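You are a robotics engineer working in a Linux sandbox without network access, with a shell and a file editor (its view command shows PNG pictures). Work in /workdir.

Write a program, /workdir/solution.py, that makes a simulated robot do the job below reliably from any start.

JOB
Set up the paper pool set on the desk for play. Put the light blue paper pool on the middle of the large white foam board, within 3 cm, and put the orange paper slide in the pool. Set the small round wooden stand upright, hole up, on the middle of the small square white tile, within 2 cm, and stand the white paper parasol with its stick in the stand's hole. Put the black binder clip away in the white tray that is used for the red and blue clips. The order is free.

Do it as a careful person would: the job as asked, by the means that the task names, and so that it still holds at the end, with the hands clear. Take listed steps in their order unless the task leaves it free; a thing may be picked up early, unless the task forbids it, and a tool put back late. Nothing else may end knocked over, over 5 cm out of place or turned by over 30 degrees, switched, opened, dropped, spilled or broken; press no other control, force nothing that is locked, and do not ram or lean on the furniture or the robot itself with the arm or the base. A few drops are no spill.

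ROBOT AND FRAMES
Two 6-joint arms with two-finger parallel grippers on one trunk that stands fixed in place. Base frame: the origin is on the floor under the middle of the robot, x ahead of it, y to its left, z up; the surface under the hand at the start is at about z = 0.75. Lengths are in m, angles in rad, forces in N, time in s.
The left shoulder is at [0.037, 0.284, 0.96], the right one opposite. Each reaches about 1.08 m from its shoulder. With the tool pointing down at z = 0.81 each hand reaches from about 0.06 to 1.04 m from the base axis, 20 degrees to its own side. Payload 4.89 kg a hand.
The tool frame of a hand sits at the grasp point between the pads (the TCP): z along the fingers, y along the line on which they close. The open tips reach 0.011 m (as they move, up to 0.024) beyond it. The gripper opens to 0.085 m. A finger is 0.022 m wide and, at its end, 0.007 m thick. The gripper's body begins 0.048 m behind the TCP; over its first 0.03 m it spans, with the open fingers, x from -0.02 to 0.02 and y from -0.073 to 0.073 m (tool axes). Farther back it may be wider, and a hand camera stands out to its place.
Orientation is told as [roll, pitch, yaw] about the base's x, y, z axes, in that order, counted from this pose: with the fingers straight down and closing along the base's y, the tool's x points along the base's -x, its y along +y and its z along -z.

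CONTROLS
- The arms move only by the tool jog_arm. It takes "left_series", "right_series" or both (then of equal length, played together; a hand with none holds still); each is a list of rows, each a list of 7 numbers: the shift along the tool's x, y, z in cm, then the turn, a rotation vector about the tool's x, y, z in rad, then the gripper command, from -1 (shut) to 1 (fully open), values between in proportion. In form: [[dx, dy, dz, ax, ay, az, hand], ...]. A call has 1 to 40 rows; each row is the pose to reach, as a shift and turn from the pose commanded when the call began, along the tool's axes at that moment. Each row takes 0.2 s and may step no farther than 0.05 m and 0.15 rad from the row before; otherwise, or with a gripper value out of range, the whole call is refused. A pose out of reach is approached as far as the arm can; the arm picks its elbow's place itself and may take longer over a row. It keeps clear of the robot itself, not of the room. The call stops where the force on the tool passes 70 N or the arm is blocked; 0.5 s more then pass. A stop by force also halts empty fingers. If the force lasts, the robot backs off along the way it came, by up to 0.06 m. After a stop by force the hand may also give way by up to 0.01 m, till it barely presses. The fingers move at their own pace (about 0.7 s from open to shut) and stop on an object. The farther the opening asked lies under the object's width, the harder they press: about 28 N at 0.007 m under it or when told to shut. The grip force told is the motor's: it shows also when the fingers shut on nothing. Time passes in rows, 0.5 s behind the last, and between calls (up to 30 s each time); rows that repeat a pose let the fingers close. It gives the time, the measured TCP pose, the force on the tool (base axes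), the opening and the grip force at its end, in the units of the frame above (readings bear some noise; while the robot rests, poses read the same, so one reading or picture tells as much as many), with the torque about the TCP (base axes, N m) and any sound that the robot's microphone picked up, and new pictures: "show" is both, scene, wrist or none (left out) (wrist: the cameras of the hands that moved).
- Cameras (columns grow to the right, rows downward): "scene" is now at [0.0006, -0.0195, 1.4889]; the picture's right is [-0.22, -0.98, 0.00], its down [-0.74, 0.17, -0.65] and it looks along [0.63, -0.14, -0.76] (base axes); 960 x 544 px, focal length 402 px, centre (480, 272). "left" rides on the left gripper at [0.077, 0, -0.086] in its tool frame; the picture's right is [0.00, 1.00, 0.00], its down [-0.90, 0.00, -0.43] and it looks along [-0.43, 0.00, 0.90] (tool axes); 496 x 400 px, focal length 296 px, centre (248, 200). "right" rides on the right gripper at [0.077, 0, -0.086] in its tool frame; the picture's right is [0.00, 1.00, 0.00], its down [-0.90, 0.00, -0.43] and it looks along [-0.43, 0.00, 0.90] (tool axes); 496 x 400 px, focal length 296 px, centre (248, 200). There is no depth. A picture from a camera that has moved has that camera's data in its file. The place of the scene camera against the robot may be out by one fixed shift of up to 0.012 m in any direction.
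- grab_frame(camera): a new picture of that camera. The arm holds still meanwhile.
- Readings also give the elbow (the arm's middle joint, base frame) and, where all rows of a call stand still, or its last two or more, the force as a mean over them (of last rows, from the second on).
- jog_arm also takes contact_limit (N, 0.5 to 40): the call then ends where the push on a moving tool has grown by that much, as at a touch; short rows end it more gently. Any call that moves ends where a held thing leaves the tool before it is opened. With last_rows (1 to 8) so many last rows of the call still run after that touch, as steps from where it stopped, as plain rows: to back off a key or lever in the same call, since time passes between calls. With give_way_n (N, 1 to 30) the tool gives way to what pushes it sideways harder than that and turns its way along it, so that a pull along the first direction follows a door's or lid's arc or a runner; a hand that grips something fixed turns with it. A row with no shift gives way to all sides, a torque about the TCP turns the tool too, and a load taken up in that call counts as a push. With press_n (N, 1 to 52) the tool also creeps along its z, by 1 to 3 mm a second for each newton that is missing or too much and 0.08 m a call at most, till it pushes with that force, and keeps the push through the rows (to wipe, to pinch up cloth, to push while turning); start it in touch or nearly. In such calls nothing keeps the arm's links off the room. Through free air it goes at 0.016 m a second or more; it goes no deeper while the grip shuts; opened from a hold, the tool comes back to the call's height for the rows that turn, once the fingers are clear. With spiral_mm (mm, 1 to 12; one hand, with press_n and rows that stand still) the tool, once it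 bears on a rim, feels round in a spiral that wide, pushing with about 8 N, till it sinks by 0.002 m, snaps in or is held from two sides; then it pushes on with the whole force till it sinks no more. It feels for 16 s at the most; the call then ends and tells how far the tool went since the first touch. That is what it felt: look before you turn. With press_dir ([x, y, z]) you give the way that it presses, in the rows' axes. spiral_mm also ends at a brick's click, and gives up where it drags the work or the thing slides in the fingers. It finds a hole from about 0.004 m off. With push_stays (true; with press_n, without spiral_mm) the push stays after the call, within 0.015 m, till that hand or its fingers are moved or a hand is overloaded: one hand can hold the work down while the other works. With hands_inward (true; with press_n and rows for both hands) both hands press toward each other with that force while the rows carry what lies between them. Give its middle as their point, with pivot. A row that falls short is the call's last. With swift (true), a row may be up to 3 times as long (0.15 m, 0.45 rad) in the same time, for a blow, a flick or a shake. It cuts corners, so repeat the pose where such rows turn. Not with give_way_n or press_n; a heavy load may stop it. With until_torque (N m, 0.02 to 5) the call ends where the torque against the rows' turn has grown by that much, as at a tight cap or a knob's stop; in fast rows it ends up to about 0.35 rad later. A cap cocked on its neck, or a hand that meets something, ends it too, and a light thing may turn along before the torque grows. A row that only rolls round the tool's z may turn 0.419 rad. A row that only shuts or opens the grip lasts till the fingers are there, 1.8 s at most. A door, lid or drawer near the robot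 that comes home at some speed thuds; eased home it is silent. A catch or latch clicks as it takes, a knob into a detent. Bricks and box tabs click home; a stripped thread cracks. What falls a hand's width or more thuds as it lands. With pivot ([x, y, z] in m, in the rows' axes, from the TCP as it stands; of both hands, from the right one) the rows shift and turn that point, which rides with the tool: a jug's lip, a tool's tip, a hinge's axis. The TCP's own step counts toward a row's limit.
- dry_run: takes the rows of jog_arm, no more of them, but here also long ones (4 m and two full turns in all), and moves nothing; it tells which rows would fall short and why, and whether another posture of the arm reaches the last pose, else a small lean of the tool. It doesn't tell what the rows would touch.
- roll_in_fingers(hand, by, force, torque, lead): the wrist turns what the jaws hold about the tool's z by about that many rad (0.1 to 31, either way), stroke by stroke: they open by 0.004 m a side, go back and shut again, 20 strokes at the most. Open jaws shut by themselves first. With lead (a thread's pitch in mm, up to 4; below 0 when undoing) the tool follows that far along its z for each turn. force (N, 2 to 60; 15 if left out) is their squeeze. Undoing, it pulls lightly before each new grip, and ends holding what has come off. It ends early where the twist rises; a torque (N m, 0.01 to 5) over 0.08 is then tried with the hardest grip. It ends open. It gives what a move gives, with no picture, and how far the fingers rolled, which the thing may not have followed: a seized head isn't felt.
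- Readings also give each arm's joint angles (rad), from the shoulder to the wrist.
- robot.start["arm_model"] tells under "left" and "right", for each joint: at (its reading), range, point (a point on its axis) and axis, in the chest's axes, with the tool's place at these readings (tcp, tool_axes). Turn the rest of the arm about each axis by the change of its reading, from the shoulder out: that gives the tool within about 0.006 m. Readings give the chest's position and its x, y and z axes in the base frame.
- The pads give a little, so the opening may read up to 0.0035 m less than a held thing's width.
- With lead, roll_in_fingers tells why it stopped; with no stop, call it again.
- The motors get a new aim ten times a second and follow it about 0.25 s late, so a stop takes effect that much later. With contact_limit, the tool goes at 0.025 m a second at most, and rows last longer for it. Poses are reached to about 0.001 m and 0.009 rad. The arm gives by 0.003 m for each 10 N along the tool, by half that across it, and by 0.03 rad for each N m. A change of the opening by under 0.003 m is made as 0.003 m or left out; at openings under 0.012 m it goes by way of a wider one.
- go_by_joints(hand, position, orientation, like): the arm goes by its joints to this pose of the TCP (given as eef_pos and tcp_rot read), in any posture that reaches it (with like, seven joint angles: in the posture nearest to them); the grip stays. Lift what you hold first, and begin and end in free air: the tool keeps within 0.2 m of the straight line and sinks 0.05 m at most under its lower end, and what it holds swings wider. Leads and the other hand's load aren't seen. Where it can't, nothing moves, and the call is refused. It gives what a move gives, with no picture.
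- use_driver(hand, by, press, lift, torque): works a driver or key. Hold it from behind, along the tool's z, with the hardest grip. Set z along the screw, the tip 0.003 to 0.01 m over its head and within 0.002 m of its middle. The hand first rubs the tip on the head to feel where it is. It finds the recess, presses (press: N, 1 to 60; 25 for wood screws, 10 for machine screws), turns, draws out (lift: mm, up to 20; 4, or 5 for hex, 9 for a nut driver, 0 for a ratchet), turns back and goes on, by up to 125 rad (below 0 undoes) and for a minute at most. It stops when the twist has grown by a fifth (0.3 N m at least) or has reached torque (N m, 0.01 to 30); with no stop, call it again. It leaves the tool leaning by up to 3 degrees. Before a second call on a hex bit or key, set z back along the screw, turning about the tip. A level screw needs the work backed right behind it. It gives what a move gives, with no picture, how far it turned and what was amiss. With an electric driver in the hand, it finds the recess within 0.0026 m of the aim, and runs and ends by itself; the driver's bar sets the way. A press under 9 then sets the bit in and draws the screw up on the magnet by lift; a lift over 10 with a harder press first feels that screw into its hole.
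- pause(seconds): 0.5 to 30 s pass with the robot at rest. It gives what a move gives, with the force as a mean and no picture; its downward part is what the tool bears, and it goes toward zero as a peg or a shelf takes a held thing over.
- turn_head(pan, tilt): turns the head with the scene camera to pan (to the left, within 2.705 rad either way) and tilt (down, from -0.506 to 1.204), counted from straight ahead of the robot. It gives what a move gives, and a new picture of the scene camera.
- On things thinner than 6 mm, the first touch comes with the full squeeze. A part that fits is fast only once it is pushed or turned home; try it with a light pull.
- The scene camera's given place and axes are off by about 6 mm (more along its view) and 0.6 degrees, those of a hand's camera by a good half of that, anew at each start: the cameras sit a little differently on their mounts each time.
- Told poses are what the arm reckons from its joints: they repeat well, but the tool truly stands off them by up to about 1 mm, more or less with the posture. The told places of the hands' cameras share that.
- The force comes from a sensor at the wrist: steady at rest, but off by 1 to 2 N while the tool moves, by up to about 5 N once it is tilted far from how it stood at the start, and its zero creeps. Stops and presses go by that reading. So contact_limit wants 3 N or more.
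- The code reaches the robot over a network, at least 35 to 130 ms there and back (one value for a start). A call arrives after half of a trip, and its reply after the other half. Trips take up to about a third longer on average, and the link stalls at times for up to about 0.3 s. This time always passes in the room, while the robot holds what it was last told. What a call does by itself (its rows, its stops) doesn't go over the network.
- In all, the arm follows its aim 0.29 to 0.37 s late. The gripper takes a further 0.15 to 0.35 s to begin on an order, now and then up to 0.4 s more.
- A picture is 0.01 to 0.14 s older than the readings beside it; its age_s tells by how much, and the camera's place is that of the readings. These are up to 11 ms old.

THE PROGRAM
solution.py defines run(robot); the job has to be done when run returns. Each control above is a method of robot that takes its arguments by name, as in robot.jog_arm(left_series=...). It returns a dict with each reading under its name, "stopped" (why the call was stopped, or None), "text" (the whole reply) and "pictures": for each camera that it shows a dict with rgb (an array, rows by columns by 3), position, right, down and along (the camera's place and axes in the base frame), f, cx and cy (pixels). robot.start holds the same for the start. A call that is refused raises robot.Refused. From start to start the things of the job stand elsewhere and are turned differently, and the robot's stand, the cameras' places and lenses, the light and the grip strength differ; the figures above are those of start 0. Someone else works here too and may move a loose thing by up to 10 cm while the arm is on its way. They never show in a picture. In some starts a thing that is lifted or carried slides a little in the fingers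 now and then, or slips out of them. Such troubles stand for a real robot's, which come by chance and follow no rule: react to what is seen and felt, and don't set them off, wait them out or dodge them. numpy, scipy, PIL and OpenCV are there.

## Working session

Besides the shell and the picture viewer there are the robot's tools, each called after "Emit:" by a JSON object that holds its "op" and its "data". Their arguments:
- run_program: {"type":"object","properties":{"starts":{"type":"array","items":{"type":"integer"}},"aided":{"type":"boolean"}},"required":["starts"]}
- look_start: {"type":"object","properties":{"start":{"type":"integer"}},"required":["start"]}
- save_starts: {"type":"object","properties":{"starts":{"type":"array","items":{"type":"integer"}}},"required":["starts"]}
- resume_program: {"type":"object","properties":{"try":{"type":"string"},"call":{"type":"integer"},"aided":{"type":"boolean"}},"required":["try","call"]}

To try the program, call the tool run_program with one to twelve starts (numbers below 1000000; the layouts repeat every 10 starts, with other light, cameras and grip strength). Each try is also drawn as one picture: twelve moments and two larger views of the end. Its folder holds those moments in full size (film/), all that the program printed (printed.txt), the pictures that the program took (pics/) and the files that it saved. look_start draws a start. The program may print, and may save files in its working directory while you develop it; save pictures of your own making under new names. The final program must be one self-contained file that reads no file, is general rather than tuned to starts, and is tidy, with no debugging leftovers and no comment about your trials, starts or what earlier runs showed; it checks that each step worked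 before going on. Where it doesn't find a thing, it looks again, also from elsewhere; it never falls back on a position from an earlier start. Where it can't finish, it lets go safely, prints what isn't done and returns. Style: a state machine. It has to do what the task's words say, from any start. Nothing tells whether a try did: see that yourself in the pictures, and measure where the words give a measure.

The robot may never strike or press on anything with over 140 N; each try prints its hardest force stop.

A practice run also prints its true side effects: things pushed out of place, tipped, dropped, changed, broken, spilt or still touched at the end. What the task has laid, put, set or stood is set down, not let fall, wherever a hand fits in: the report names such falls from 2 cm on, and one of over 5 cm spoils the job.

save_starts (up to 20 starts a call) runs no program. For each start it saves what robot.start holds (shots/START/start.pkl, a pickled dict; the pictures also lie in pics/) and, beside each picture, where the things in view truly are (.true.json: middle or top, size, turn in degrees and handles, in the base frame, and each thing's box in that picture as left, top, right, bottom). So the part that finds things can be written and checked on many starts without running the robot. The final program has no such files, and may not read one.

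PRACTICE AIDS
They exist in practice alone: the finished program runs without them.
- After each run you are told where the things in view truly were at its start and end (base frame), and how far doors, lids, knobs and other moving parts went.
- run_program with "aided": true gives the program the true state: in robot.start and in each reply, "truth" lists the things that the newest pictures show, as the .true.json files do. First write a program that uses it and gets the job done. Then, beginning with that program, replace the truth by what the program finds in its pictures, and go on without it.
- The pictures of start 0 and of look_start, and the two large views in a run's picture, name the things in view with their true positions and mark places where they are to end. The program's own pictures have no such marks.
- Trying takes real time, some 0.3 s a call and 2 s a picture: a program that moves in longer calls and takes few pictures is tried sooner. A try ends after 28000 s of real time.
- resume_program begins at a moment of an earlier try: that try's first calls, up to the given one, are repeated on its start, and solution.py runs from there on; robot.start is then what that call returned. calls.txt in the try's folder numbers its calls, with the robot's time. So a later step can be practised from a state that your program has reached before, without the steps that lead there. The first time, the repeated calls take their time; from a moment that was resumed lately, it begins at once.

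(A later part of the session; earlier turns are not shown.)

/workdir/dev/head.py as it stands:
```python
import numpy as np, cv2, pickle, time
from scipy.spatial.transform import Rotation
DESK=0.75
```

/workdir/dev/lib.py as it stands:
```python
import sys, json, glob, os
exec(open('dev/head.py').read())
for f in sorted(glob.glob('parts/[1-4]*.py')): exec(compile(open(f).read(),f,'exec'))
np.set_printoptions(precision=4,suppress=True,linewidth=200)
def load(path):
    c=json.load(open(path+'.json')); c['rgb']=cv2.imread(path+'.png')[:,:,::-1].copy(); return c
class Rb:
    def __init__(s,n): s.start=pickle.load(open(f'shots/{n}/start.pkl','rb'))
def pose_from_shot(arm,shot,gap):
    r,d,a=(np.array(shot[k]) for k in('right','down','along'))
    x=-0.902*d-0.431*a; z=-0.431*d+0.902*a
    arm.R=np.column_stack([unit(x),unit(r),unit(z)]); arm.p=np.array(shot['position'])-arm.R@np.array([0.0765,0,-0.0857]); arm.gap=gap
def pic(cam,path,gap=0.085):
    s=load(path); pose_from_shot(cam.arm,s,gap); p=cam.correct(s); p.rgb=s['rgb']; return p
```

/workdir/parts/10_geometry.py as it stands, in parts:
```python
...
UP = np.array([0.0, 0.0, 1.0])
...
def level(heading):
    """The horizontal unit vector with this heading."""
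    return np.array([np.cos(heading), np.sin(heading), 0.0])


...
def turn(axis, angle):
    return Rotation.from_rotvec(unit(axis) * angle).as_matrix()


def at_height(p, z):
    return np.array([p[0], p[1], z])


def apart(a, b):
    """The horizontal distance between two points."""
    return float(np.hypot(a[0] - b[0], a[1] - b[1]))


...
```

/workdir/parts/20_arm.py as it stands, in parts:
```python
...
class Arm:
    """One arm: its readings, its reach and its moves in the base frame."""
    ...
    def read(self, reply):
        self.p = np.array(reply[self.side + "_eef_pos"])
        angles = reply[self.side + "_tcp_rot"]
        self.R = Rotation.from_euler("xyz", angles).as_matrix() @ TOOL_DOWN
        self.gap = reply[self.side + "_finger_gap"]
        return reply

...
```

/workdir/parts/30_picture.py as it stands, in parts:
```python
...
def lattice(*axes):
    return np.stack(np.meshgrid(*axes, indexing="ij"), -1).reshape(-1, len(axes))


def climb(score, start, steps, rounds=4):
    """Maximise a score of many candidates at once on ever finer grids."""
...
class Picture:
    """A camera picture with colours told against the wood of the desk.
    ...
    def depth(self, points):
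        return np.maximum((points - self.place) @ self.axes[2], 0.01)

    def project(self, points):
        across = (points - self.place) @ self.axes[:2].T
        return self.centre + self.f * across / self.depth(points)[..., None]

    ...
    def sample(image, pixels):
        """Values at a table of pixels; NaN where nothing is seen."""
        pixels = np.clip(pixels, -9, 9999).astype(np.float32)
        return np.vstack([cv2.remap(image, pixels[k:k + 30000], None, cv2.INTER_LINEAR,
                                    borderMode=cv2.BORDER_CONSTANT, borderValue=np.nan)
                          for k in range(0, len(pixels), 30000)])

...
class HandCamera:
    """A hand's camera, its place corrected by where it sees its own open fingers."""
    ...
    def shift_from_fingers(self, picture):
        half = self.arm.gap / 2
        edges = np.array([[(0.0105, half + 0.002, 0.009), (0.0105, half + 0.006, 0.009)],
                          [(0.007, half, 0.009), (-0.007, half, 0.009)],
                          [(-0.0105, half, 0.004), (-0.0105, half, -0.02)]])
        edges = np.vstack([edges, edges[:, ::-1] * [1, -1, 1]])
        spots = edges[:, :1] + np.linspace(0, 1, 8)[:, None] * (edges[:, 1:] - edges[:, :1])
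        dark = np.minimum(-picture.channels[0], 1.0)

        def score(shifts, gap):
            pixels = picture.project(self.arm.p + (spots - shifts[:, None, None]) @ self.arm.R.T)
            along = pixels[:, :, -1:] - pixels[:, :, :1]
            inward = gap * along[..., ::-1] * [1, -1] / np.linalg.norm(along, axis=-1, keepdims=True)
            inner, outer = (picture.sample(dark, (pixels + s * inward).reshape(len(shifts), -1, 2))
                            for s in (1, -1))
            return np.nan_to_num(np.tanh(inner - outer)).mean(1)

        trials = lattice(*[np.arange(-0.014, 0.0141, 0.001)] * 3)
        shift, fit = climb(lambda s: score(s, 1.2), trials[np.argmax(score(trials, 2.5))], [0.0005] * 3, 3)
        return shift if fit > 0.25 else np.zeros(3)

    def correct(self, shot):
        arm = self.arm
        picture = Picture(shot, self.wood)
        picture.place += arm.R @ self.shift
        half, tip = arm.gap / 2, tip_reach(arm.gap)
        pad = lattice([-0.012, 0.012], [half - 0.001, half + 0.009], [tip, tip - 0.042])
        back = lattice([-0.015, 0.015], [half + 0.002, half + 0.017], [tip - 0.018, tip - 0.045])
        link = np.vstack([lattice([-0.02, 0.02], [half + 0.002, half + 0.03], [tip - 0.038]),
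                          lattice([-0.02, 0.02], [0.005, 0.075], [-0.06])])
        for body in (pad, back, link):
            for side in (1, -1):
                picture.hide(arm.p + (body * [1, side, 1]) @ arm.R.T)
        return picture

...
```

View /workdir/view/a.png

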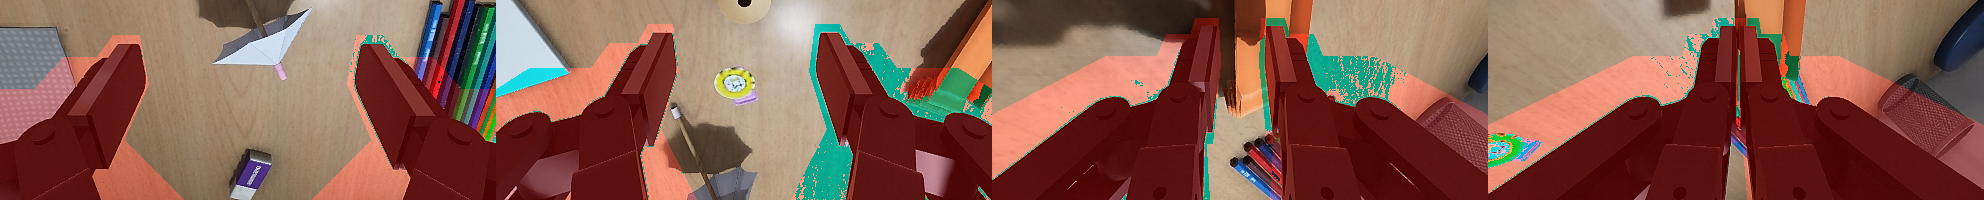

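```bash
cd /workdir; python3 - <<'E'
s=open('parts/30_picture.py').read()
s=s.replace("0.002, 0.009), (0.0105, half + 0.006, 0.009)","0.002, 0.01), (0.0105, half + 0.006, 0.01)").replace("[(0.007, half, 0.009), (-0.007, half, 0.009)]","[(0.007, half, 0.01), (-0.007, half, 0.01)]")
s=s.replace("""lattice([-0.02, 0.02], [half + 0.002, half + 0.03], [tip - 0.038]),
                          lattice([-0.02, 0.02], [0.005, 0.075], [-0.06])""","""lattice([-0.014, 0.016], [half + 0.002, half + 0.028], [tip - 0.041]),
                          lattice([-0.014, 0.016], [0.012, 0.075], [-0.06])""").replace("[tip, tip - 0.042])","[tip - 0.001, tip - 0.042])")
open('parts/30_picture.py','w').write(s)
E
cat > parts/40_shapes.py <<'E'
# ---------------------------------------------------------------- shapes

Part = namedtuple("Part", "corners cue weight half")
"""A convex piece of a thing: its corners, its cue, its say in the match, its half thickness."""

Shape = namedtuple("Shape", "parts grain period radius height")
"""A thing's look: its parts, main one first; search step; symmetry angle; size."""

Find = namedtuple("Find", "shape place yaw score")


def rectangle(length, width, z):
    return lattice([-length / 2, length / 2], [-width / 2, width / 2], [z])


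def rings(*circles, count=16):
    """Points on (radius, height) circles round the z axis."""
    around = np.array([level(a) for a in np.arange(count) * 2 * np.pi / count])
    return np.vstack([radius * around + z * UP for radius, z in circles])


def mirrored(*points):
    return np.vstack([points, np.array(points) * [1, -1, 1]])


def tipped(parts, angle, offset):
    """The parts with their z axis tipped towards x."""
    return [part._replace(corners=part.corners @ turn([0, 1, 0], angle).T + offset) for part in parts]


BOARD_TOP, TILE_TOP, TRAY_FLOOR, POOL_FLOOR = 0.005, 0.006, 0.004, 0.001
POOL_LENGTH, POOL_WIDTH, POOL_HEIGHT = 0.166, 0.139, 0.034
STAND_HEIGHT, HOLE_DEPTH = 0.026, 0.022
SLIDE_SLOPE, RAIL_FLARE = np.radians(10.5), np.radians(28)
PARASOL_REST = np.radians(23.3)
PARASOL_FOOT = np.array([-0.08, 0.0, 0.0025])

STAND_PARTS = [Part(rings((0.021, 0.001), (0.015, STAND_HEIGHT)), "beech", 0.55, 0.012),
               Part(rings((0.004, STAND_HEIGHT)), "dark", 0.45, 0.003)]
CANOPY = Part(np.vstack([rings((0.036, 0.084)), 0.105 * UP]), "canopy", 0.45, 0.008)
FINIAL = Part(rings((0.0025, 0.105), (0.0025, 0.114), count=8), "lilac", 0.2, 0.002)
SLEEVE = Part(rings((0.0028, 0.0), (0.0028, 0.008), count=8), "lilac", 0.2, 0.002)
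STICK = Part(rings((0.002, 0.01), (0.002, 0.05), count=8), "beech", 0.15, 0.0018)

BOARD = Shape([Part(rectangle(0.24, 0.17, BOARD_TOP), "white", 1, 0.05)], 0.012, np.pi, 0.147, BOARD_TOP)
TILE = Shape([Part(rectangle(0.07, 0.07, TILE_TOP), "white", 1, 0.02)], 0.006, np.pi / 2, 0.05, TILE_TOP)
TRAY = Shape([Part(rectangle(0.168, 0.088, 0.022), "white", 1, 0.03)], 0.009, np.pi, 0.095, 0.03)
POOL = Shape([Part(rectangle(POOL_LENGTH, POOL_WIDTH, POOL_HEIGHT), "cyan", 1, 0.04)],
             0.012, np.pi, 0.112, POOL_HEIGHT)
SLIDE = Shape([Part(mirrored((-0.062, 0.019, 0.007), (-0.062, 0.0145, 0.0), (0.04, 0.018, 0.026),
                             (0.05, 0.0135, 0.021), (0.062, 0.014, 0.007), (0.055, 0.014, 0.0)),
                    "orange", 1, 0.012)], 0.007, 2 * np.pi, 0.066, 0.026)
CLIP = Shape([Part(mirrored((-0.0095, 0.016, 0.001), (-0.0095, 0.016, 0.014), (0.0095, 0.016, 0.0075)),
                   "black", 1, 0.007)], 0.004, 2 * np.pi, 0.03, 0.025)
STAND = Shape(STAND_PARTS, 0.004, 0, 0.021, STAND_HEIGHT)
PARASOL = Shape(tipped([CANOPY, FINIAL, SLEEVE, STICK], np.pi / 2 - PARASOL_REST, PARASOL_FOOT),
                0.006, 2 * np.pi, 0.08, 0.075)

SIDES = np.array([level(a)[:2] for a in np.arange(36) * 2 * np.pi / 36])
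PROBES = (np.arange(36) + 0.5) / 36


def outline(pixels):
    """Evenly spread points and outward normals on the convex hull of each set of pixels."""
    corners = np.take_along_axis(pixels, (pixels @ SIDES.T).argmax(1)[..., None], 1)
    edges = np.roll(corners, -1, 1) - corners
    lengths = np.linalg.norm(edges, axis=2) + 1e-6
    ends = np.cumsum(lengths, 1)
    walked = PROBES * ends[:, -1:]
    index = (ends[:, None] < walked[..., None]).sum(2)
    rows = np.arange(len(pixels))[:, None]
    along = edges[rows, index] / lengths[rows, index, None]
    past = walked - (ends - lengths)[rows, index]
    return corners[rows, index] + past[..., None] * along, along[..., ::-1] * [1, -1]


def match(picture, parts, poses, spread, needed=0.7):
    """How well parts at poses (x, y, z, yaw) stand out from their surroundings: up to 1.

    A part of which less than the needed share is in view scores less.
    """
    spin = Rotation.from_rotvec(poses[:, 3:] * UP).as_matrix()
    total = np.zeros(len(poses))
    for part in parts:
        points = poses[:, None, :3] + part.corners @ spin.transpose(0, 2, 1)
        edge, normal = outline(picture.project(points))
        scale = picture.f / picture.depth(points.mean(1))[:, None, None]
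        outward = np.maximum(spread * scale, 1.5)
        inward = np.minimum(outward, part.half * scale)
        cue = picture.cue(part.cue)
        contrast = picture.sample(cue, edge - inward * normal) - picture.sample(cue, edge + outward * normal)
        seen = np.maximum((~np.isnan(contrast)).sum(1), needed * len(PROBES))
        total += part.weight * np.nansum(np.tanh(1.6 * contrast), 1) / seen
    return total / sum(part.weight for part in parts)


def refine(picture, shape, place, yaw, reach, swing, needed=0.7):
    """The best fit of a shape within a reach and a swing of a pose."""
    grain = min(shape.grain / 2, 0.004)
    tick = min(grain / shape.radius, 0.1) if shape.period else 0.0
    shifts = np.arange(-reach, reach + 1e-6, max(grain, reach / 4))
    turns = np.arange(-swing, swing, 1.3 * tick) if tick else [0.0]
    poses = np.r_[place, yaw] + lattice(shifts, shifts, [0.0], turns)
    scores = match(picture, shape.parts, poses, 1.4 * max(grain, reach / 4), needed)
    starts = [poses[np.argmax(scores)]]
    if swing > np.pi / 2:
        opposite = np.cos(poses[:, 3] - starts[0][3]) < 0
        starts.append(poses[np.argmax(np.where(opposite, scores, -1))])

    def score(trials):
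        return (match(picture, shape.parts, trials, 0.0012, needed)
                + match(picture, shape.parts, trials, 1.2 * grain, needed))

    pose, _ = max((climb(score, start, [grain / 2, grain / 2, 0, tick / 2], 3) for start in starts),
                  key=lambda fit: fit[1])
    return Find(shape, pose[:3], pose[3], match(picture, shape.parts, pose[None], 1.2 * grain, needed)[0])


def search(picture, shape, low, high, z, keep=2):
    """The best few fits of a shape within a box on a surface, best first."""
    main = shape.parts[0]
    spots = lattice(*[np.arange(a, b, shape.grain) for a, b in zip(low, high)], [z])
    core = rings((1.2 * main.half, main.corners[:, 2].mean()), count=8)
    cover = np.nan_to_num(picture.sample(picture.cue(main.cue), picture.project(spots[:, None] + core)))
    cover = np.minimum(cover, 1).mean(1)
    size = np.linalg.norm(main.corners[:, :2], axis=1).max()
    yaws = np.arange(0, shape.period, 1.6 * shape.grain / size) if shape.period else np.zeros(1)
    order = np.argsort(-cover)[:20000 // len(yaws)]
    spots = spots[order[cover[order] > 0.3]]
    if not len(spots):
        return []
    poses = np.c_[np.repeat(spots, len(yaws), 0), np.tile(yaws, len(spots))]
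    scores = np.hstack([match(picture, [main], poses[k:k + 4000], shape.grain)
                        for k in range(0, len(poses), 4000)])
    finds = []
    while len(finds) < keep and scores.max() > 0.25:
        best = poses[np.argmax(scores)]
        swing = np.pi if shape.period > np.pi else 0.2
        finds.append(refine(picture, shape, best[:3], best[3], shape.grain, swing))
        scores[np.linalg.norm(poses[:, :2] - best[:2], axis=1) < max(0.03, 0.6 * size)] = 0
    return sorted(finds, key=lambda find: -find.score)


E
sed -i 's/^DESK=0.75/from collections import namedtuple\nDESK=0.75/' dev/head.py
cat > dev/ev1.py <<'E'
exec(open('dev/lib.py').read())
SH={'foam base board':BOARD,'drip tile':TILE,'clip tray':TRAY,'paper pool':POOL,'paper slide':SLIDE,'binder clip':CLIP,'wooden parasol stand':STAND,'paper parasol':PARASOL}
def truths(s):
    T={}
    for k in (s,(s+10)%20):
      for c in('scene','left','right'):
        for t in json.load(open(f'shots/{k}/pics/000_{c}.true.json'))['things']:
            p=t.get('centre',t.get('top'))
            if t['name'] in SH and not(t['name']=='binder clip' and p[2]>.76): T[t['name']]=np.array(p)
    T['paper parasol']=T['paper parasol']+0.028*level(0.467); return T
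res={}; tm={}
for s in range(20):
    rb=Rb(s); T=truths(s)
    for cam in('scene','left','right'):
        p=Picture(rb.start['pictures'][cam]) if cam=='scene' else HandCamera(Arm(rb,cam)).correct(rb.start['pictures'][cam])
        for n,sh in SH.items():
            t0=time.time(); F=search(p,sh,(0.33,-0.62),(1.05,0.5),DESK,3); tm.setdefault(n,[]).append(time.time()-t0)
            vis=~np.isnan(p.sample(p.cue('dark'),p.project(sh.parts[0].corners+at_height(T[n],DESK))[None])); 
            good=[f for f in F if apart(f.place,T[n])<(.035 if cam=='scene' else .02)]; bad=[f for f in F if apart(f.place,T[n])>.045]
            r=res.setdefault((n,'scene' if cam=='scene' else 'hand'),{'g':[],'b':[],'e':[]})
            if vis.all(): r['g'].append(round(good[0].score*100) if good else 0); r['e']+=[apart(good[0].place,T[n])*1000] if good else []
            if bad: r['b'].append((round(bad[0].score*100),s,*np.round(bad[0].place[:2],2).tolist()))
for (n,c),r in res.items(): print(n,c,'t%.2f'%np.mean(tm[n]),'err',np.percentile(r['e'],[50,100]).round(1) if r['e'] else '','\n   good',sorted(r['g']),'\n   bad',sorted(r['b'])[::-1][:4])
E
time python3 dev/ev1.py
```

```text
foam base board scene t0.20 err [10.4 22. ] 
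   good [54, 56, 57, 59, 61, 63, 63, 64, 64, 64, 65, 66, 66, 68, 68, 70, 71, 72, 72, 74] 
   bad [(61, 19, 1.04, -0.49), (54, 17, 1.03, -0.49), (54, 15, 1.04, -0.48), (53, 18, 0.98, -0.31)]
drip tile scene t0.20 err [12.7 21. ] 
   good [0, 0, 52, 53, 58, 67, 68, 68, 68, 69, 73, 74, 75, 80, 81, 82, 85, 85, 86, 88] 
   bad [(64, 6, 1.01, -0.34), (55, 16, 0.94, -0.47), (55, 14, 0.97, -0.46), (54, 0, 0.34, -0.41)]
clip tray scene t0.20 err [12.3 18. ] 
   good [68, 71, 71, 71, 71, 75, 76, 77, 77, 80, 82, 82, 84, 85, 86, 86, 87, 87, 88, 88] 
   bad [(66, 14, 0.56, 0.15), (66, 10, 0.5, 0.22), (65, 11, 0.52, 0.13), (64, 19, 1.02, -0.48)]
paper pool scene t0.05 err [13.  29.8] 
   good [0, 43, 70, 73, 74, 75, 81, 81, 82, 83, 83, 85, 85, 87, 88, 89, 90, 90, 90, 90] 
   bad [(41, 10, 0.77, 0.29), (40, 3, 0.91, 0.15), (38, 9, 0.87, 0.14), (37, 6, 0.86, 0.24)]
paper slide scene t0.22 err [15.8 32.7] 
   good [75, 82, 83, 84, 86, 87, 89, 89, 89, 92, 92, 93, 93, 93, 93, 94, 94, 94, 94, 94] 
   bad [(67, 19, 0.88, 0.5), (56, 12, 0.71, 0.08), (55, 7, 0.85, 0.49), (55, 2, 0.7, 0.07)]
binder clip scene t0.18 err [10.9 30.4] 
   good [0, 0, 0, 0, 0, 0, 0, 0, 0, 0, 64, 70, 75, 76, 81, 83, 85, 87, 87, 90] 
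   bad [(87, 12, 0.88, -0.58), (85, 2, 0.88, -0.58), (84, 8, 0.9, -0.6), (84, 0, 0.91, -0.57)]
wooden parasol stand scene t0.10 err [13.9 23.4] 
   good [0, 0, 55, 58, 62, 67, 72, 74, 75, 75, 75, 76, 77, 79, 80, 82, 82, 82, 86, 91] 
   bad [(50, 10, 0.66, -0.38), (48, 11, 0.68, -0.47), (46, 19, 0.73, -0.48), (46, 12, 0.66, -0.38)]
paper parasol scene t0.87 err [16.7 27.5] 
   good [0, 50, 52, 58, 61, 62, 62, 63, 64, 65, 66, 67, 68, 68, 69, 70, 72, 72, 73, 75] 
   bad [(45, 18, 1.04, -0.62), (44, 10, 1.01, -0.61), (38, 16, 0.97, -0.44), (38, 3, 0.91, -0.45)]
foam base board hand t0.20 err [1.6 3.4] 
   good [85, 89, 90, 90, 91, 91, 92, 93, 93] 
   bad [(71, 14, 1.03, -0.44), (71, 9, 1.03, -0.49), (71, 7, 1.03, -0.5), (70, 5, 1.03, -0.49)]
drip tile hand t0.20 err [2. 4.] 
   good [51, 65, 72, 76, 79, 82, 82, 82, 83, 84, 87, 88, 88, 89, 90, 90, 93, 93, 95, 95] 
   bad [(66, 5, 0.63, -0.04), (63, 12, 0.58, 0.06), (62, 0, 0.53, -0.32), (61, 2, 0.58, 0.06)]
clip tray hand t0.20 err [1.1 4.7] 
   good [81, 88, 89, 90, 92, 92] 
   bad [(78, 14, 0.58, 0.01), (76, 7, 0.58, -0.04), (75, 3, 0.53, 0.01), (66, 5, 0.58, -0.04)]
paper pool hand t0.05 err [3.2 6.6] 
   good [91, 91, 91, 91, 91, 92, 92, 92, 92, 92, 92, 92, 92, 92, 92, 92, 92, 92] 
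   bad [(50, 10, 0.78, 0.29), (47, 5, 0.88, 0.08), (46, 18, 0.81, 0.22), (44, 15, 0.9, 0.19)]
paper slide hand t0.22 err [ 6.7 10.1] 
   good [95, 96, 96, 96, 96, 96, 97, 97, 97, 98, 99, 99, 99] 
   bad [(80, 11, 0.81, 0.5), (61, 5, 0.77, 0.49), (60, 12, 0.71, 0.08), (59, 1, 0.74, 0.49)]
binder clip hand t0.18 err [2.2 9.7] 
   good [47, 49, 54, 55, 56, 57, 61, 63, 67, 70, 71, 73, 74, 74, 75, 76, 79, 80, 80, 82, 82, 85] 
   bad [(75, 18, 0.9, -0.59), (73, 12, 0.9, -0.59), (68, 10, 0.9, -0.59), (66, 0, 0.9, -0.59)]
wooden parasol stand hand t0.10 err [1.8 8. ] 
   good [76, 81, 82, 82, 83, 88, 88, 88, 89, 89, 90, 90, 91, 93, 93, 93, 93, 94, 95, 96, 96] 
   bad [(37, 8, 0.45, -0.04), (34, 14, 0.85, 0.13), (34, 7, 0.73, -0.49), (32, 1, 0.68, -0.48)]
paper parasol hand t0.87 err [2.8 4.2] 
   good [0, 0, 59, 65, 68, 71, 72, 73, 74, 80] 
   bad [(40, 12, 1.05, 0.45), (39, 12, 1.01, -0.13), (34, 11, 0.64, -0.14), (34, 7, 0.73, -0.09)]
real	2m10.432s
user	2m9.771s
sys	0m4.874s
```

```bash
cd /workdir; ls; ls parts dev runs; cat parts/10_geometry.py parts/20_arm.py
```

```text
dev
parts
pics
runs
shots
solution.py
start0
tools_m.py
view
dev:
base.py
ev1.py
exp.py
geo.py
head.py
lib.py
mont.py
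spy.py
t1.py
t2.py

parts:
10_geometry.py
20_arm.py
30_picture.py
40_shapes.py

runs:
002_start0
003_start0
004_start0
005_start0
# ---------------------------------------------------------------- geometry

UP = np.array([0.0, 0.0, 1.0])
TOOL_DOWN = np.diag([-1.0, 1.0, -1.0])


def unit(v):
    return np.asarray(v, float) / np.linalg.norm(v)


def level(heading):
    """The horizontal unit vector with this heading."""
    return np.array([np.cos(heading), np.sin(heading), 0.0])


def heading_of(v):
    return float(np.arctan2(v[1], v[0]))


def wrap(angle, period=2 * np.pi):
    return (angle + period / 2) % period - period / 2


def turn(axis, angle):
    return Rotation.from_rotvec(unit(axis) * angle).as_matrix()


def at_height(p, z):
    return np.array([p[0], p[1], z])


def apart(a, b):
    """The horizontal distance between two points."""
    return float(np.hypot(a[0] - b[0], a[1] - b[1]))


def tool(yaw, lean=0.0, towards=0.0):
    """Tool axes: fingers down at this yaw, then leaned to point towards a heading."""
    return turn(level(towards - np.pi / 2), lean) @ turn(UP, yaw) @ TOOL_DOWN


def tip_reach(gap):
    """How far the finger tips reach beyond the TCP at this opening."""
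    return 0.024 - 0.057 + np.sqrt(0.057 ** 2 - (gap / 2 - 0.005) ** 2)


# ---------------------------------------------------------------- arms

class Trouble(Exception):
    """A step did not go as planned; the state machine decides what comes next."""


class Arm:
    """One arm: its readings, its reach and its moves in the base frame."""

    FULL_GAP = 0.085
    CAMERA = np.array([0.077, 0.0, -0.086])
    SIGHT = unit([-0.431, 0.0, 0.902])

    def __init__(self, robot, side):
        self.robot, self.side = robot, side
        self.read(robot.start)
        self.jaws_aim = self.gap
        model = robot.start["arm_model"][side]
        points = np.array(model["point"]) + robot.start["chest position"]
        across = np.array(model["axis"][1])
        flat = points - np.outer(points @ across, across)
        tcp = np.array(model["tcp"]) + robot.start["chest position"]
        self.shoulder = points[0]
        self.offset = (points[6] - points[0]) @ across
        self.span = np.linalg.norm(flat[3] - flat[1]) + np.linalg.norm(flat[4] - flat[3])
        self.wrist_link = np.linalg.norm(points[6, :2] - points[5, :2])
        self.hand_length = points[5, 2] - tcp[2]
        self.twist_limit = model["range"][6][1] - 0.06

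    def read(self, reply):
        self.p = np.array(reply[self.side + "_eef_pos"])
        angles = reply[self.side + "_tcp_rot"]
        self.R = Rotation.from_euler("xyz", angles).as_matrix() @ TOOL_DOWN
        self.gap = reply[self.side + "_finger_gap"]
        return reply

    def posture(self, p, R):
        """The arm plane's heading, the three wrist angles and the two wrist points."""
        outer = p - self.hand_length * R[:, 2]
        radius = max(apart(outer, self.shoulder), 0.15)
        heading = heading_of(outer - self.shoulder) - np.arcsin(self.offset / radius)
        across = level(heading + np.pi / 2)
        link = unit(np.cross(R[:, 2], across))
        angles = np.array([heading,
                           np.arctan2(link[2], link @ level(heading)),
                           np.arcsin(R[:, 2] @ across),
                           np.arctan2(-R[:, 1] @ link, -R[:, 0] @ link)])
        return angles, outer, outer - self.wrist_link * link - self.offset * across

    @staticmethod
    def axes_of(angles):
        heading, pitch, swing, twist = angles
        return (Rotation.from_euler("ZYX", [heading, -pitch, swing]).as_matrix()
                @ turn(UP, twist) @ TOOL_DOWN)

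    def reaches(self, p, R):
        angles, outer, inner = self.posture(p, R)
        return (0.3 < np.linalg.norm(inner - self.shoulder) < self.span - 0.008
                and abs(angles[2]) < 1.3 and abs(angles[3]) < self.twist_limit
                and min(outer[2], inner[2]) > DESK + 0.1 and outer[0] > 0.22)

    def play(self, poses, **options):
        """Send poses as rows; returns why the arm stopped early, or None."""
        grip = float(np.clip(2 * self.jaws_aim / self.FULL_GAP - 1, -1, 1))
        while poses:
            rows = []
            for p, R in poses[:40]:
                spin = Rotation.from_matrix(self.R.T @ R).as_rotvec()
                if rows and np.linalg.norm(spin) > 2.0:
                    break
                rows.append([*(100 * self.R.T @ (p - self.p)).tolist(), *spin.tolist(), grip])
            poses = poses[len(rows):]
            reply = self.read(self.robot.jog_arm(**{self.side + "_series": rows}, **options))
            if reply["stopped"]:
                return reply["stopped"]
        return None

    def path(self, p, R, step):
        """A straight, eased path on which the wrist stays within its range."""
        first, last = self.posture(self.p, self.R)[0], self.posture(p, R)[0]
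        rows = max(np.linalg.norm(p - self.p) / step, np.abs(last - first).sum() / (3.5 * step))
        rows = int(np.ceil(rows)) + 2
        pace = np.minimum(1.0, np.minimum(np.arange(rows) + 1, rows - np.arange(rows)) / 2.5)
        shares = np.append(np.cumsum(pace) / pace.sum(), 1.0)
        return [(self.p + s * (p - self.p), self.axes_of(first + s * (last - first))) for s in shares]

    def move(self, p, R=None, step=0.035):
        """Move through free air."""
        R = self.R if R is None else R
        stopped = self.play(self.path(p, R, step))
        if stopped or np.linalg.norm(self.p - p) > 0.015:
            raise Trouble(f"{self.side} arm did not arrive: {stopped or 'out of reach'}")

    def settle(self, p, R=None):
        """Move, then take out what is left of the error."""
        R = self.R if R is None else R
        self.move(p, R, step=0.02)
        if np.linalg.norm(self.p - p) > 0.0005:
            self.move(p, R)

    def feel(self, p, limit=4.0, step=0.005):
        """Move slowly until p or a touch; returns the distance that was left."""
        rows = max(1, int(np.ceil(np.linalg.norm(p - self.p) / step)))
        poses = [(self.p + (p - self.p) * (k + 1) / rows, self.R) for k in range(rows)]
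        self.play(poses, contact_limit=limit)
        return float(np.linalg.norm(p - self.p))

    def jaws(self, gap):
        self.jaws_aim = gap
        self.play([(self.p, self.R)])
        self.play([(self.p, self.R)] * 2)

    def view_pose(self, target, distance, R):
        """The TCP place from which the camera has the target in its middle."""
        return target - R @ (distance * self.SIGHT + self.CAMERA)
```

```bash
cd /workdir; cat parts/30_picture.py parts/40_shapes.py
```

```text
# ---------------------------------------------------------------- pictures

def ramp(x, low, high):
    return np.clip((x - low) / (high - low), 0.0, 1.0)


def lattice(*axes):
    return np.stack(np.meshgrid(*axes, indexing="ij"), -1).reshape(-1, len(axes))


def climb(score, start, steps, rounds=4):
    """Maximise a score of many candidates at once on ever finer grids."""
    best, steps = np.array(start, float), np.array(steps, float)
    for _ in range(rounds):
        trials = best + lattice(*[[0, -s, s, -2 * s, 2 * s] if s else [0] for s in steps])
        scores = score(trials)
        best, steps = trials[np.argmax(scores)], steps / 2
    return best, float(scores.max())


class Picture:
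    """A camera picture with colours told against the wood of the desk.

    light is the log brightness, cool the log of blue over red, and tint the
    log of magenta over green. Each cue is about 1 on its kind of thing.
    """

    CUES = {
        "white": lambda light, cool, tint: (np.clip(cool / 0.3, 0, 1.2) * ramp(light, -1.4, -0.9)
                                            * ramp(np.abs(tint), 0.2, 0.12)),
        "cyan": lambda light, cool, tint: ramp(tint, -0.03, -0.13) * ramp(cool, 0.25, 0.45),
        "orange": lambda light, cool, tint: (np.clip((0.25 * np.minimum(light, 0) - cool) / 0.3, 0, 2)
                                             * ramp(tint, 0.6, 0.4) * ramp(tint, -0.3, -0.18)),
        "black": lambda light, cool, tint: (ramp(light, -0.4, -1.2) * ramp(cool, -0.08, 0.1)
                                            * ramp(cool, 0.85, 0.65) * ramp(np.abs(tint), 0.35, 0.2)),
        "beech": lambda light, cool, tint: (np.clip(-tint / 0.06, 0, 1.2) * ramp(tint, -0.4, -0.25)
                                            * ramp(cool, 0.32, 0.2)),
        "canopy": lambda light, cool, tint: (np.clip(cool / 0.3, 0, 1.5) * ramp(tint, -0.06, 0.02)
                                             * ramp(light, -1.6, -1.1)),
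        "lilac": lambda light, cool, tint: np.clip(tint / 0.09, 0, 2) * ramp(light, -1.4, -0.9),
        "dark": lambda light, cool, tint: -light / 0.8,
        "coloured": lambda light, cool, tint: np.maximum(ramp(tint, 0.2, 0.4), ramp(cool, 0.65, 0.9)),
        "clutter": lambda light, cool, tint: np.maximum.reduce([
            ramp(cool, 0.15, 0.3), ramp(np.abs(tint), 0.06, 0.12), ramp(0.25 * light - cool, 0.15, 0.3)]),
    }

    def __init__(self, shot, wood=None):
        self.place = np.array(shot["position"], float)
        self.axes = np.array([shot["right"], shot["down"], shot["along"]], float)
        self.f, self.centre = shot["f"], np.array([shot["cx"], shot["cy"]]) - 0.5
        rgb = shot["rgb"].astype(np.float32) + 6
        r, g, b = np.moveaxis(np.log(cv2.GaussianBlur(rgb, (0, 0), 0.9)), 2, 0)
        raw = np.array([np.log(cv2.GaussianBlur(rgb.mean(2), (0, 0), 0.6)), b - r, r + b - 2 * g])
        self.wood = self.wood_colour(raw) if wood is None else wood.copy()
        bare = (np.abs(raw[1] - self.wood[1]) < 0.08) & (np.abs(raw[2] - self.wood[2]) < 0.05)
        if bare.mean() > 0.05:
            self.wood[0] = np.percentile(raw[0][bare], 65)
        self.channels = raw - self.wood[:, None, None].astype(np.float32)
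        self.hidden = np.zeros(raw.shape[1:], np.uint8)
        self.cues = {}

    def wood_colour(self, raw):
        spots = lattice(np.linspace(0.45, 0.95, 50), np.linspace(-0.5, 0.4, 90), [DESK])
        pixels = self.project(spots)[:, None]
        samples = np.hstack([self.sample(channel, pixels) for channel in raw])
        samples = samples[~np.isnan(samples[:, 0])]
        samples = samples[samples[:, 0] > np.percentile(samples[:, 0], 80) - 0.7]
        typical = np.percentile(samples[:, 1], 30)
        return np.median(samples[np.abs(samples[:, 1] - typical) < 0.1], axis=0)

    def depth(self, points):
        return np.maximum((points - self.place) @ self.axes[2], 0.01)

    def project(self, points):
        across = (points - self.place) @ self.axes[:2].T
        return self.centre + self.f * across / self.depth(points)[..., None]

    def hide(self, corners):
        """Leave out what lies behind this convex body."""
        hull = cv2.convexHull(self.project(corners).round().astype(np.int32))
        cv2.fillConvexPoly(self.hidden, hull, 1)

    def cue(self, name):
        if name not in self.cues:
            values = self.CUES[name](*self.channels)
            self.cues[name] = np.where(self.hidden, np.nan, values).astype(np.float32)
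        return self.cues[name]

    @staticmethod
    def sample(image, pixels):
        """Values at a table of pixels; NaN where nothing is seen."""
        pixels = np.clip(pixels, -9, 9999).astype(np.float32)
        return np.vstack([cv2.remap(image, pixels[k:k + 30000], None, cv2.INTER_LINEAR,
                                    borderMode=cv2.BORDER_CONSTANT, borderValue=np.nan)
                          for k in range(0, len(pixels), 30000)])

    def share(self, name, points, unseen=0.5):
        """The mean of a cue where these points appear."""
        values = self.sample(self.cue(name), self.project(points)[None])
        return float(np.nan_to_num(values, nan=unseen).mean())


class HandCamera:
    """A hand's camera, its place corrected by where it sees its own open fingers."""

    def __init__(self, arm):
        self.arm = arm
        first = Picture(arm.robot.start["pictures"][arm.side])
        self.wood = first.wood
        self.shift = self.shift_from_fingers(first)

    def shift_from_fingers(self, picture):
        half = self.arm.gap / 2
        edges = np.array([[(0.0105, half + 0.002, 0.01), (0.0105, half + 0.006, 0.01)],
                          [(0.007, half, 0.01), (-0.007, half, 0.01)],
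                          [(-0.0105, half, 0.004), (-0.0105, half, -0.02)]])
        edges = np.vstack([edges, edges[:, ::-1] * [1, -1, 1]])
        spots = edges[:, :1] + np.linspace(0, 1, 8)[:, None] * (edges[:, 1:] - edges[:, :1])
        dark = np.minimum(-picture.channels[0], 1.0)

        def score(shifts, gap):
            pixels = picture.project(self.arm.p + (spots - shifts[:, None, None]) @ self.arm.R.T)
            along = pixels[:, :, -1:] - pixels[:, :, :1]
            inward = gap * along[..., ::-1] * [1, -1] / np.linalg.norm(along, axis=-1, keepdims=True)
            inner, outer = (picture.sample(dark, (pixels + s * inward).reshape(len(shifts), -1, 2))
                            for s in (1, -1))
            return np.nan_to_num(np.tanh(inner - outer)).mean(1)

        trials = lattice(*[np.arange(-0.014, 0.0141, 0.001)] * 3)
        shift, fit = climb(lambda s: score(s, 1.2), trials[np.argmax(score(trials, 2.5))], [0.0005] * 3, 3)
        return shift if fit > 0.25 else np.zeros(3)

    def correct(self, shot):
        arm = self.arm
        picture = Picture(shot, self.wood)
        picture.place += arm.R @ self.shift
        half, tip = arm.gap / 2, tip_reach(arm.gap)
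        pad = lattice([-0.012, 0.012], [half - 0.001, half + 0.009], [tip - 0.001, tip - 0.042])
        back = lattice([-0.015, 0.015], [half + 0.002, half + 0.017], [tip - 0.018, tip - 0.045])
        link = np.vstack([lattice([-0.014, 0.016], [half + 0.002, half + 0.028], [tip - 0.041]),
                          lattice([-0.014, 0.016], [0.012, 0.075], [-0.06])])
        for body in (pad, back, link):
            for side in (1, -1):
                picture.hide(arm.p + (body * [1, side, 1]) @ arm.R.T)
        return picture

    def take(self):
        return self.correct(self.arm.robot.grab_frame(camera=self.arm.side)["pictures"][self.arm.side])


# ---------------------------------------------------------------- shapes

Part = namedtuple("Part", "corners cue weight half")
"""A convex piece of a thing: its corners, its cue, its say in the match, its half thickness."""

Shape = namedtuple("Shape", "parts grain period radius height")
"""A thing's look: its parts, main one first; search step; symmetry angle; size."""

Find = namedtuple("Find", "shape place yaw score")


def rectangle(length, width, z):
    return lattice([-length / 2, length / 2], [-width / 2, width / 2], [z])


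def rings(*circles, count=16):
    """Points on (radius, height) circles round the z axis."""
    around = np.array([level(a) for a in np.arange(count) * 2 * np.pi / count])
    return np.vstack([radius * around + z * UP for radius, z in circles])


def mirrored(*points):
    return np.vstack([points, np.array(points) * [1, -1, 1]])


def tipped(parts, angle, offset):
    """The parts with their z axis tipped towards x."""
    return [part._replace(corners=part.corners @ turn([0, 1, 0], angle).T + offset) for part in parts]


BOARD_TOP, TILE_TOP, TRAY_FLOOR, POOL_FLOOR = 0.005, 0.006, 0.004, 0.001
POOL_LENGTH, POOL_WIDTH, POOL_HEIGHT = 0.166, 0.139, 0.034
STAND_HEIGHT, HOLE_DEPTH = 0.026, 0.022
SLIDE_SLOPE, RAIL_FLARE = np.radians(10.5), np.radians(28)
PARASOL_REST = np.radians(23.3)
PARASOL_FOOT = np.array([-0.08, 0.0, 0.0025])

STAND_PARTS = [Part(rings((0.021, 0.001), (0.015, STAND_HEIGHT)), "beech", 0.55, 0.012),
               Part(rings((0.004, STAND_HEIGHT)), "dark", 0.45, 0.003)]
CANOPY = Part(np.vstack([rings((0.036, 0.084)), 0.105 * UP]), "canopy", 0.45, 0.008)
FINIAL = Part(rings((0.0025, 0.105), (0.0025, 0.114), count=8), "lilac", 0.2, 0.002)
SLEEVE = Part(rings((0.0028, 0.0), (0.0028, 0.008), count=8), "lilac", 0.2, 0.002)
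STICK = Part(rings((0.002, 0.01), (0.002, 0.05), count=8), "beech", 0.15, 0.0018)

BOARD = Shape([Part(rectangle(0.24, 0.17, BOARD_TOP), "white", 1, 0.05)], 0.012, np.pi, 0.147, BOARD_TOP)
TILE = Shape([Part(rectangle(0.07, 0.07, TILE_TOP), "white", 1, 0.02)], 0.006, np.pi / 2, 0.05, TILE_TOP)
TRAY = Shape([Part(rectangle(0.168, 0.088, 0.022), "white", 1, 0.03)], 0.009, np.pi, 0.095, 0.03)
POOL = Shape([Part(rectangle(POOL_LENGTH, POOL_WIDTH, POOL_HEIGHT), "cyan", 1, 0.04)],
             0.012, np.pi, 0.112, POOL_HEIGHT)
SLIDE = Shape([Part(mirrored((-0.062, 0.019, 0.007), (-0.062, 0.0145, 0.0), (0.04, 0.018, 0.026),
                             (0.05, 0.0135, 0.021), (0.062, 0.014, 0.007), (0.055, 0.014, 0.0)),
                    "orange", 1, 0.012)], 0.007, 2 * np.pi, 0.066, 0.026)
CLIP = Shape([Part(mirrored((-0.0095, 0.016, 0.001), (-0.0095, 0.016, 0.014), (0.0095, 0.016, 0.0075)),
                   "black", 1, 0.007)], 0.004, 2 * np.pi, 0.03, 0.025)
STAND = Shape(STAND_PARTS, 0.004, 0, 0.021, STAND_HEIGHT)
PARASOL = Shape(tipped([CANOPY, FINIAL, SLEEVE, STICK], np.pi / 2 - PARASOL_REST, PARASOL_FOOT),
                0.006, 2 * np.pi, 0.08, 0.075)

SIDES = np.array([level(a)[:2] for a in np.arange(36) * 2 * np.pi / 36])
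PROBES = (np.arange(36) + 0.5) / 36


def outline(pixels):
    """Evenly spread points and outward normals on the convex hull of each set of pixels."""
    corners = np.take_along_axis(pixels, (pixels @ SIDES.T).argmax(1)[..., None], 1)
    edges = np.roll(corners, -1, 1) - corners
    lengths = np.linalg.norm(edges, axis=2) + 1e-6
    ends = np.cumsum(lengths, 1)
    walked = PROBES * ends[:, -1:]
    index = (ends[:, None] < walked[..., None]).sum(2)
    rows = np.arange(len(pixels))[:, None]
    along = edges[rows, index] / lengths[rows, index, None]
    past = walked - (ends - lengths)[rows, index]
    return corners[rows, index] + past[..., None] * along, along[..., ::-1] * [1, -1]


def match(picture, parts, poses, spread, needed=0.7):
    """How well parts at poses (x, y, z, yaw) stand out from their surroundings: up to 1.

    A part of which less than the needed share is in view scores less.
    """
    spin = Rotation.from_rotvec(poses[:, 3:] * UP).as_matrix()
    total = np.zeros(len(poses))
    for part in parts:
        points = poses[:, None, :3] + part.corners @ spin.transpose(0, 2, 1)
        edge, normal = outline(picture.project(points))
        scale = picture.f / picture.depth(points.mean(1))[:, None, None]
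        outward = np.maximum(spread * scale, 1.5)
        inward = np.minimum(outward, part.half * scale)
        cue = picture.cue(part.cue)
        contrast = picture.sample(cue, edge - inward * normal) - picture.sample(cue, edge + outward * normal)
        seen = np.maximum((~np.isnan(contrast)).sum(1), needed * len(PROBES))
        total += part.weight * np.nansum(np.tanh(1.6 * contrast), 1) / seen
    return total / sum(part.weight for part in parts)


def refine(picture, shape, place, yaw, reach, swing, needed=0.7):
    """The best fit of a shape within a reach and a swing of a pose."""
    grain = min(shape.grain / 2, 0.004)
    tick = min(grain / shape.radius, 0.1) if shape.period else 0.0
    shifts = np.arange(-reach, reach + 1e-6, max(grain, reach / 4))
    turns = np.arange(-swing, swing, 1.3 * tick) if tick else [0.0]
    poses = np.r_[place, yaw] + lattice(shifts, shifts, [0.0], turns)
    scores = match(picture, shape.parts, poses, 1.4 * max(grain, reach / 4), needed)
    starts = [poses[np.argmax(scores)]]
    if swing > np.pi / 2:
        opposite = np.cos(poses[:, 3] - starts[0][3]) < 0
        starts.append(poses[np.argmax(np.where(opposite, scores, -1))])

    def score(trials):
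        return (match(picture, shape.parts, trials, 0.0012, needed)
                + match(picture, shape.parts, trials, 1.2 * grain, needed))

    pose, _ = max((climb(score, start, [grain / 2, grain / 2, 0, tick / 2], 3) for start in starts),
                  key=lambda fit: fit[1])
    return Find(shape, pose[:3], pose[3], match(picture, shape.parts, pose[None], 1.2 * grain, needed)[0])


def search(picture, shape, low, high, z, keep=2):
    """The best few fits of a shape within a box on a surface, best first."""
    main = shape.parts[0]
    spots = lattice(*[np.arange(a, b, shape.grain) for a, b in zip(low, high)], [z])
    core = rings((1.2 * main.half, main.corners[:, 2].mean()), count=8)
    cover = np.nan_to_num(picture.sample(picture.cue(main.cue), picture.project(spots[:, None] + core)))
    cover = np.minimum(cover, 1).mean(1)
    size = np.linalg.norm(main.corners[:, :2], axis=1).max()
    yaws = np.arange(0, shape.period, 1.6 * shape.grain / size) if shape.period else np.zeros(1)
    order = np.argsort(-cover)[:20000 // len(yaws)]
    spots = spots[order[cover[order] > 0.3]]
    if not len(spots):
        return []
    poses = np.c_[np.repeat(spots, len(yaws), 0), np.tile(yaws, len(spots))]
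    scores = np.hstack([match(picture, [main], poses[k:k + 4000], shape.grain)
                        for k in range(0, len(poses), 4000)])
    finds = []
    while len(finds) < keep and scores.max() > 0.25:
        best = poses[np.argmax(scores)]
        swing = np.pi if shape.period > np.pi else 0.2
        finds.append(refine(picture, shape, best[:3], best[3], shape.grain, swing))
        scores[np.linalg.norm(poses[:, :2] - best[:2], axis=1) < max(0.03, 0.6 * size)] = 0
    return sorted(finds, key=lambda find: -find.score)
```

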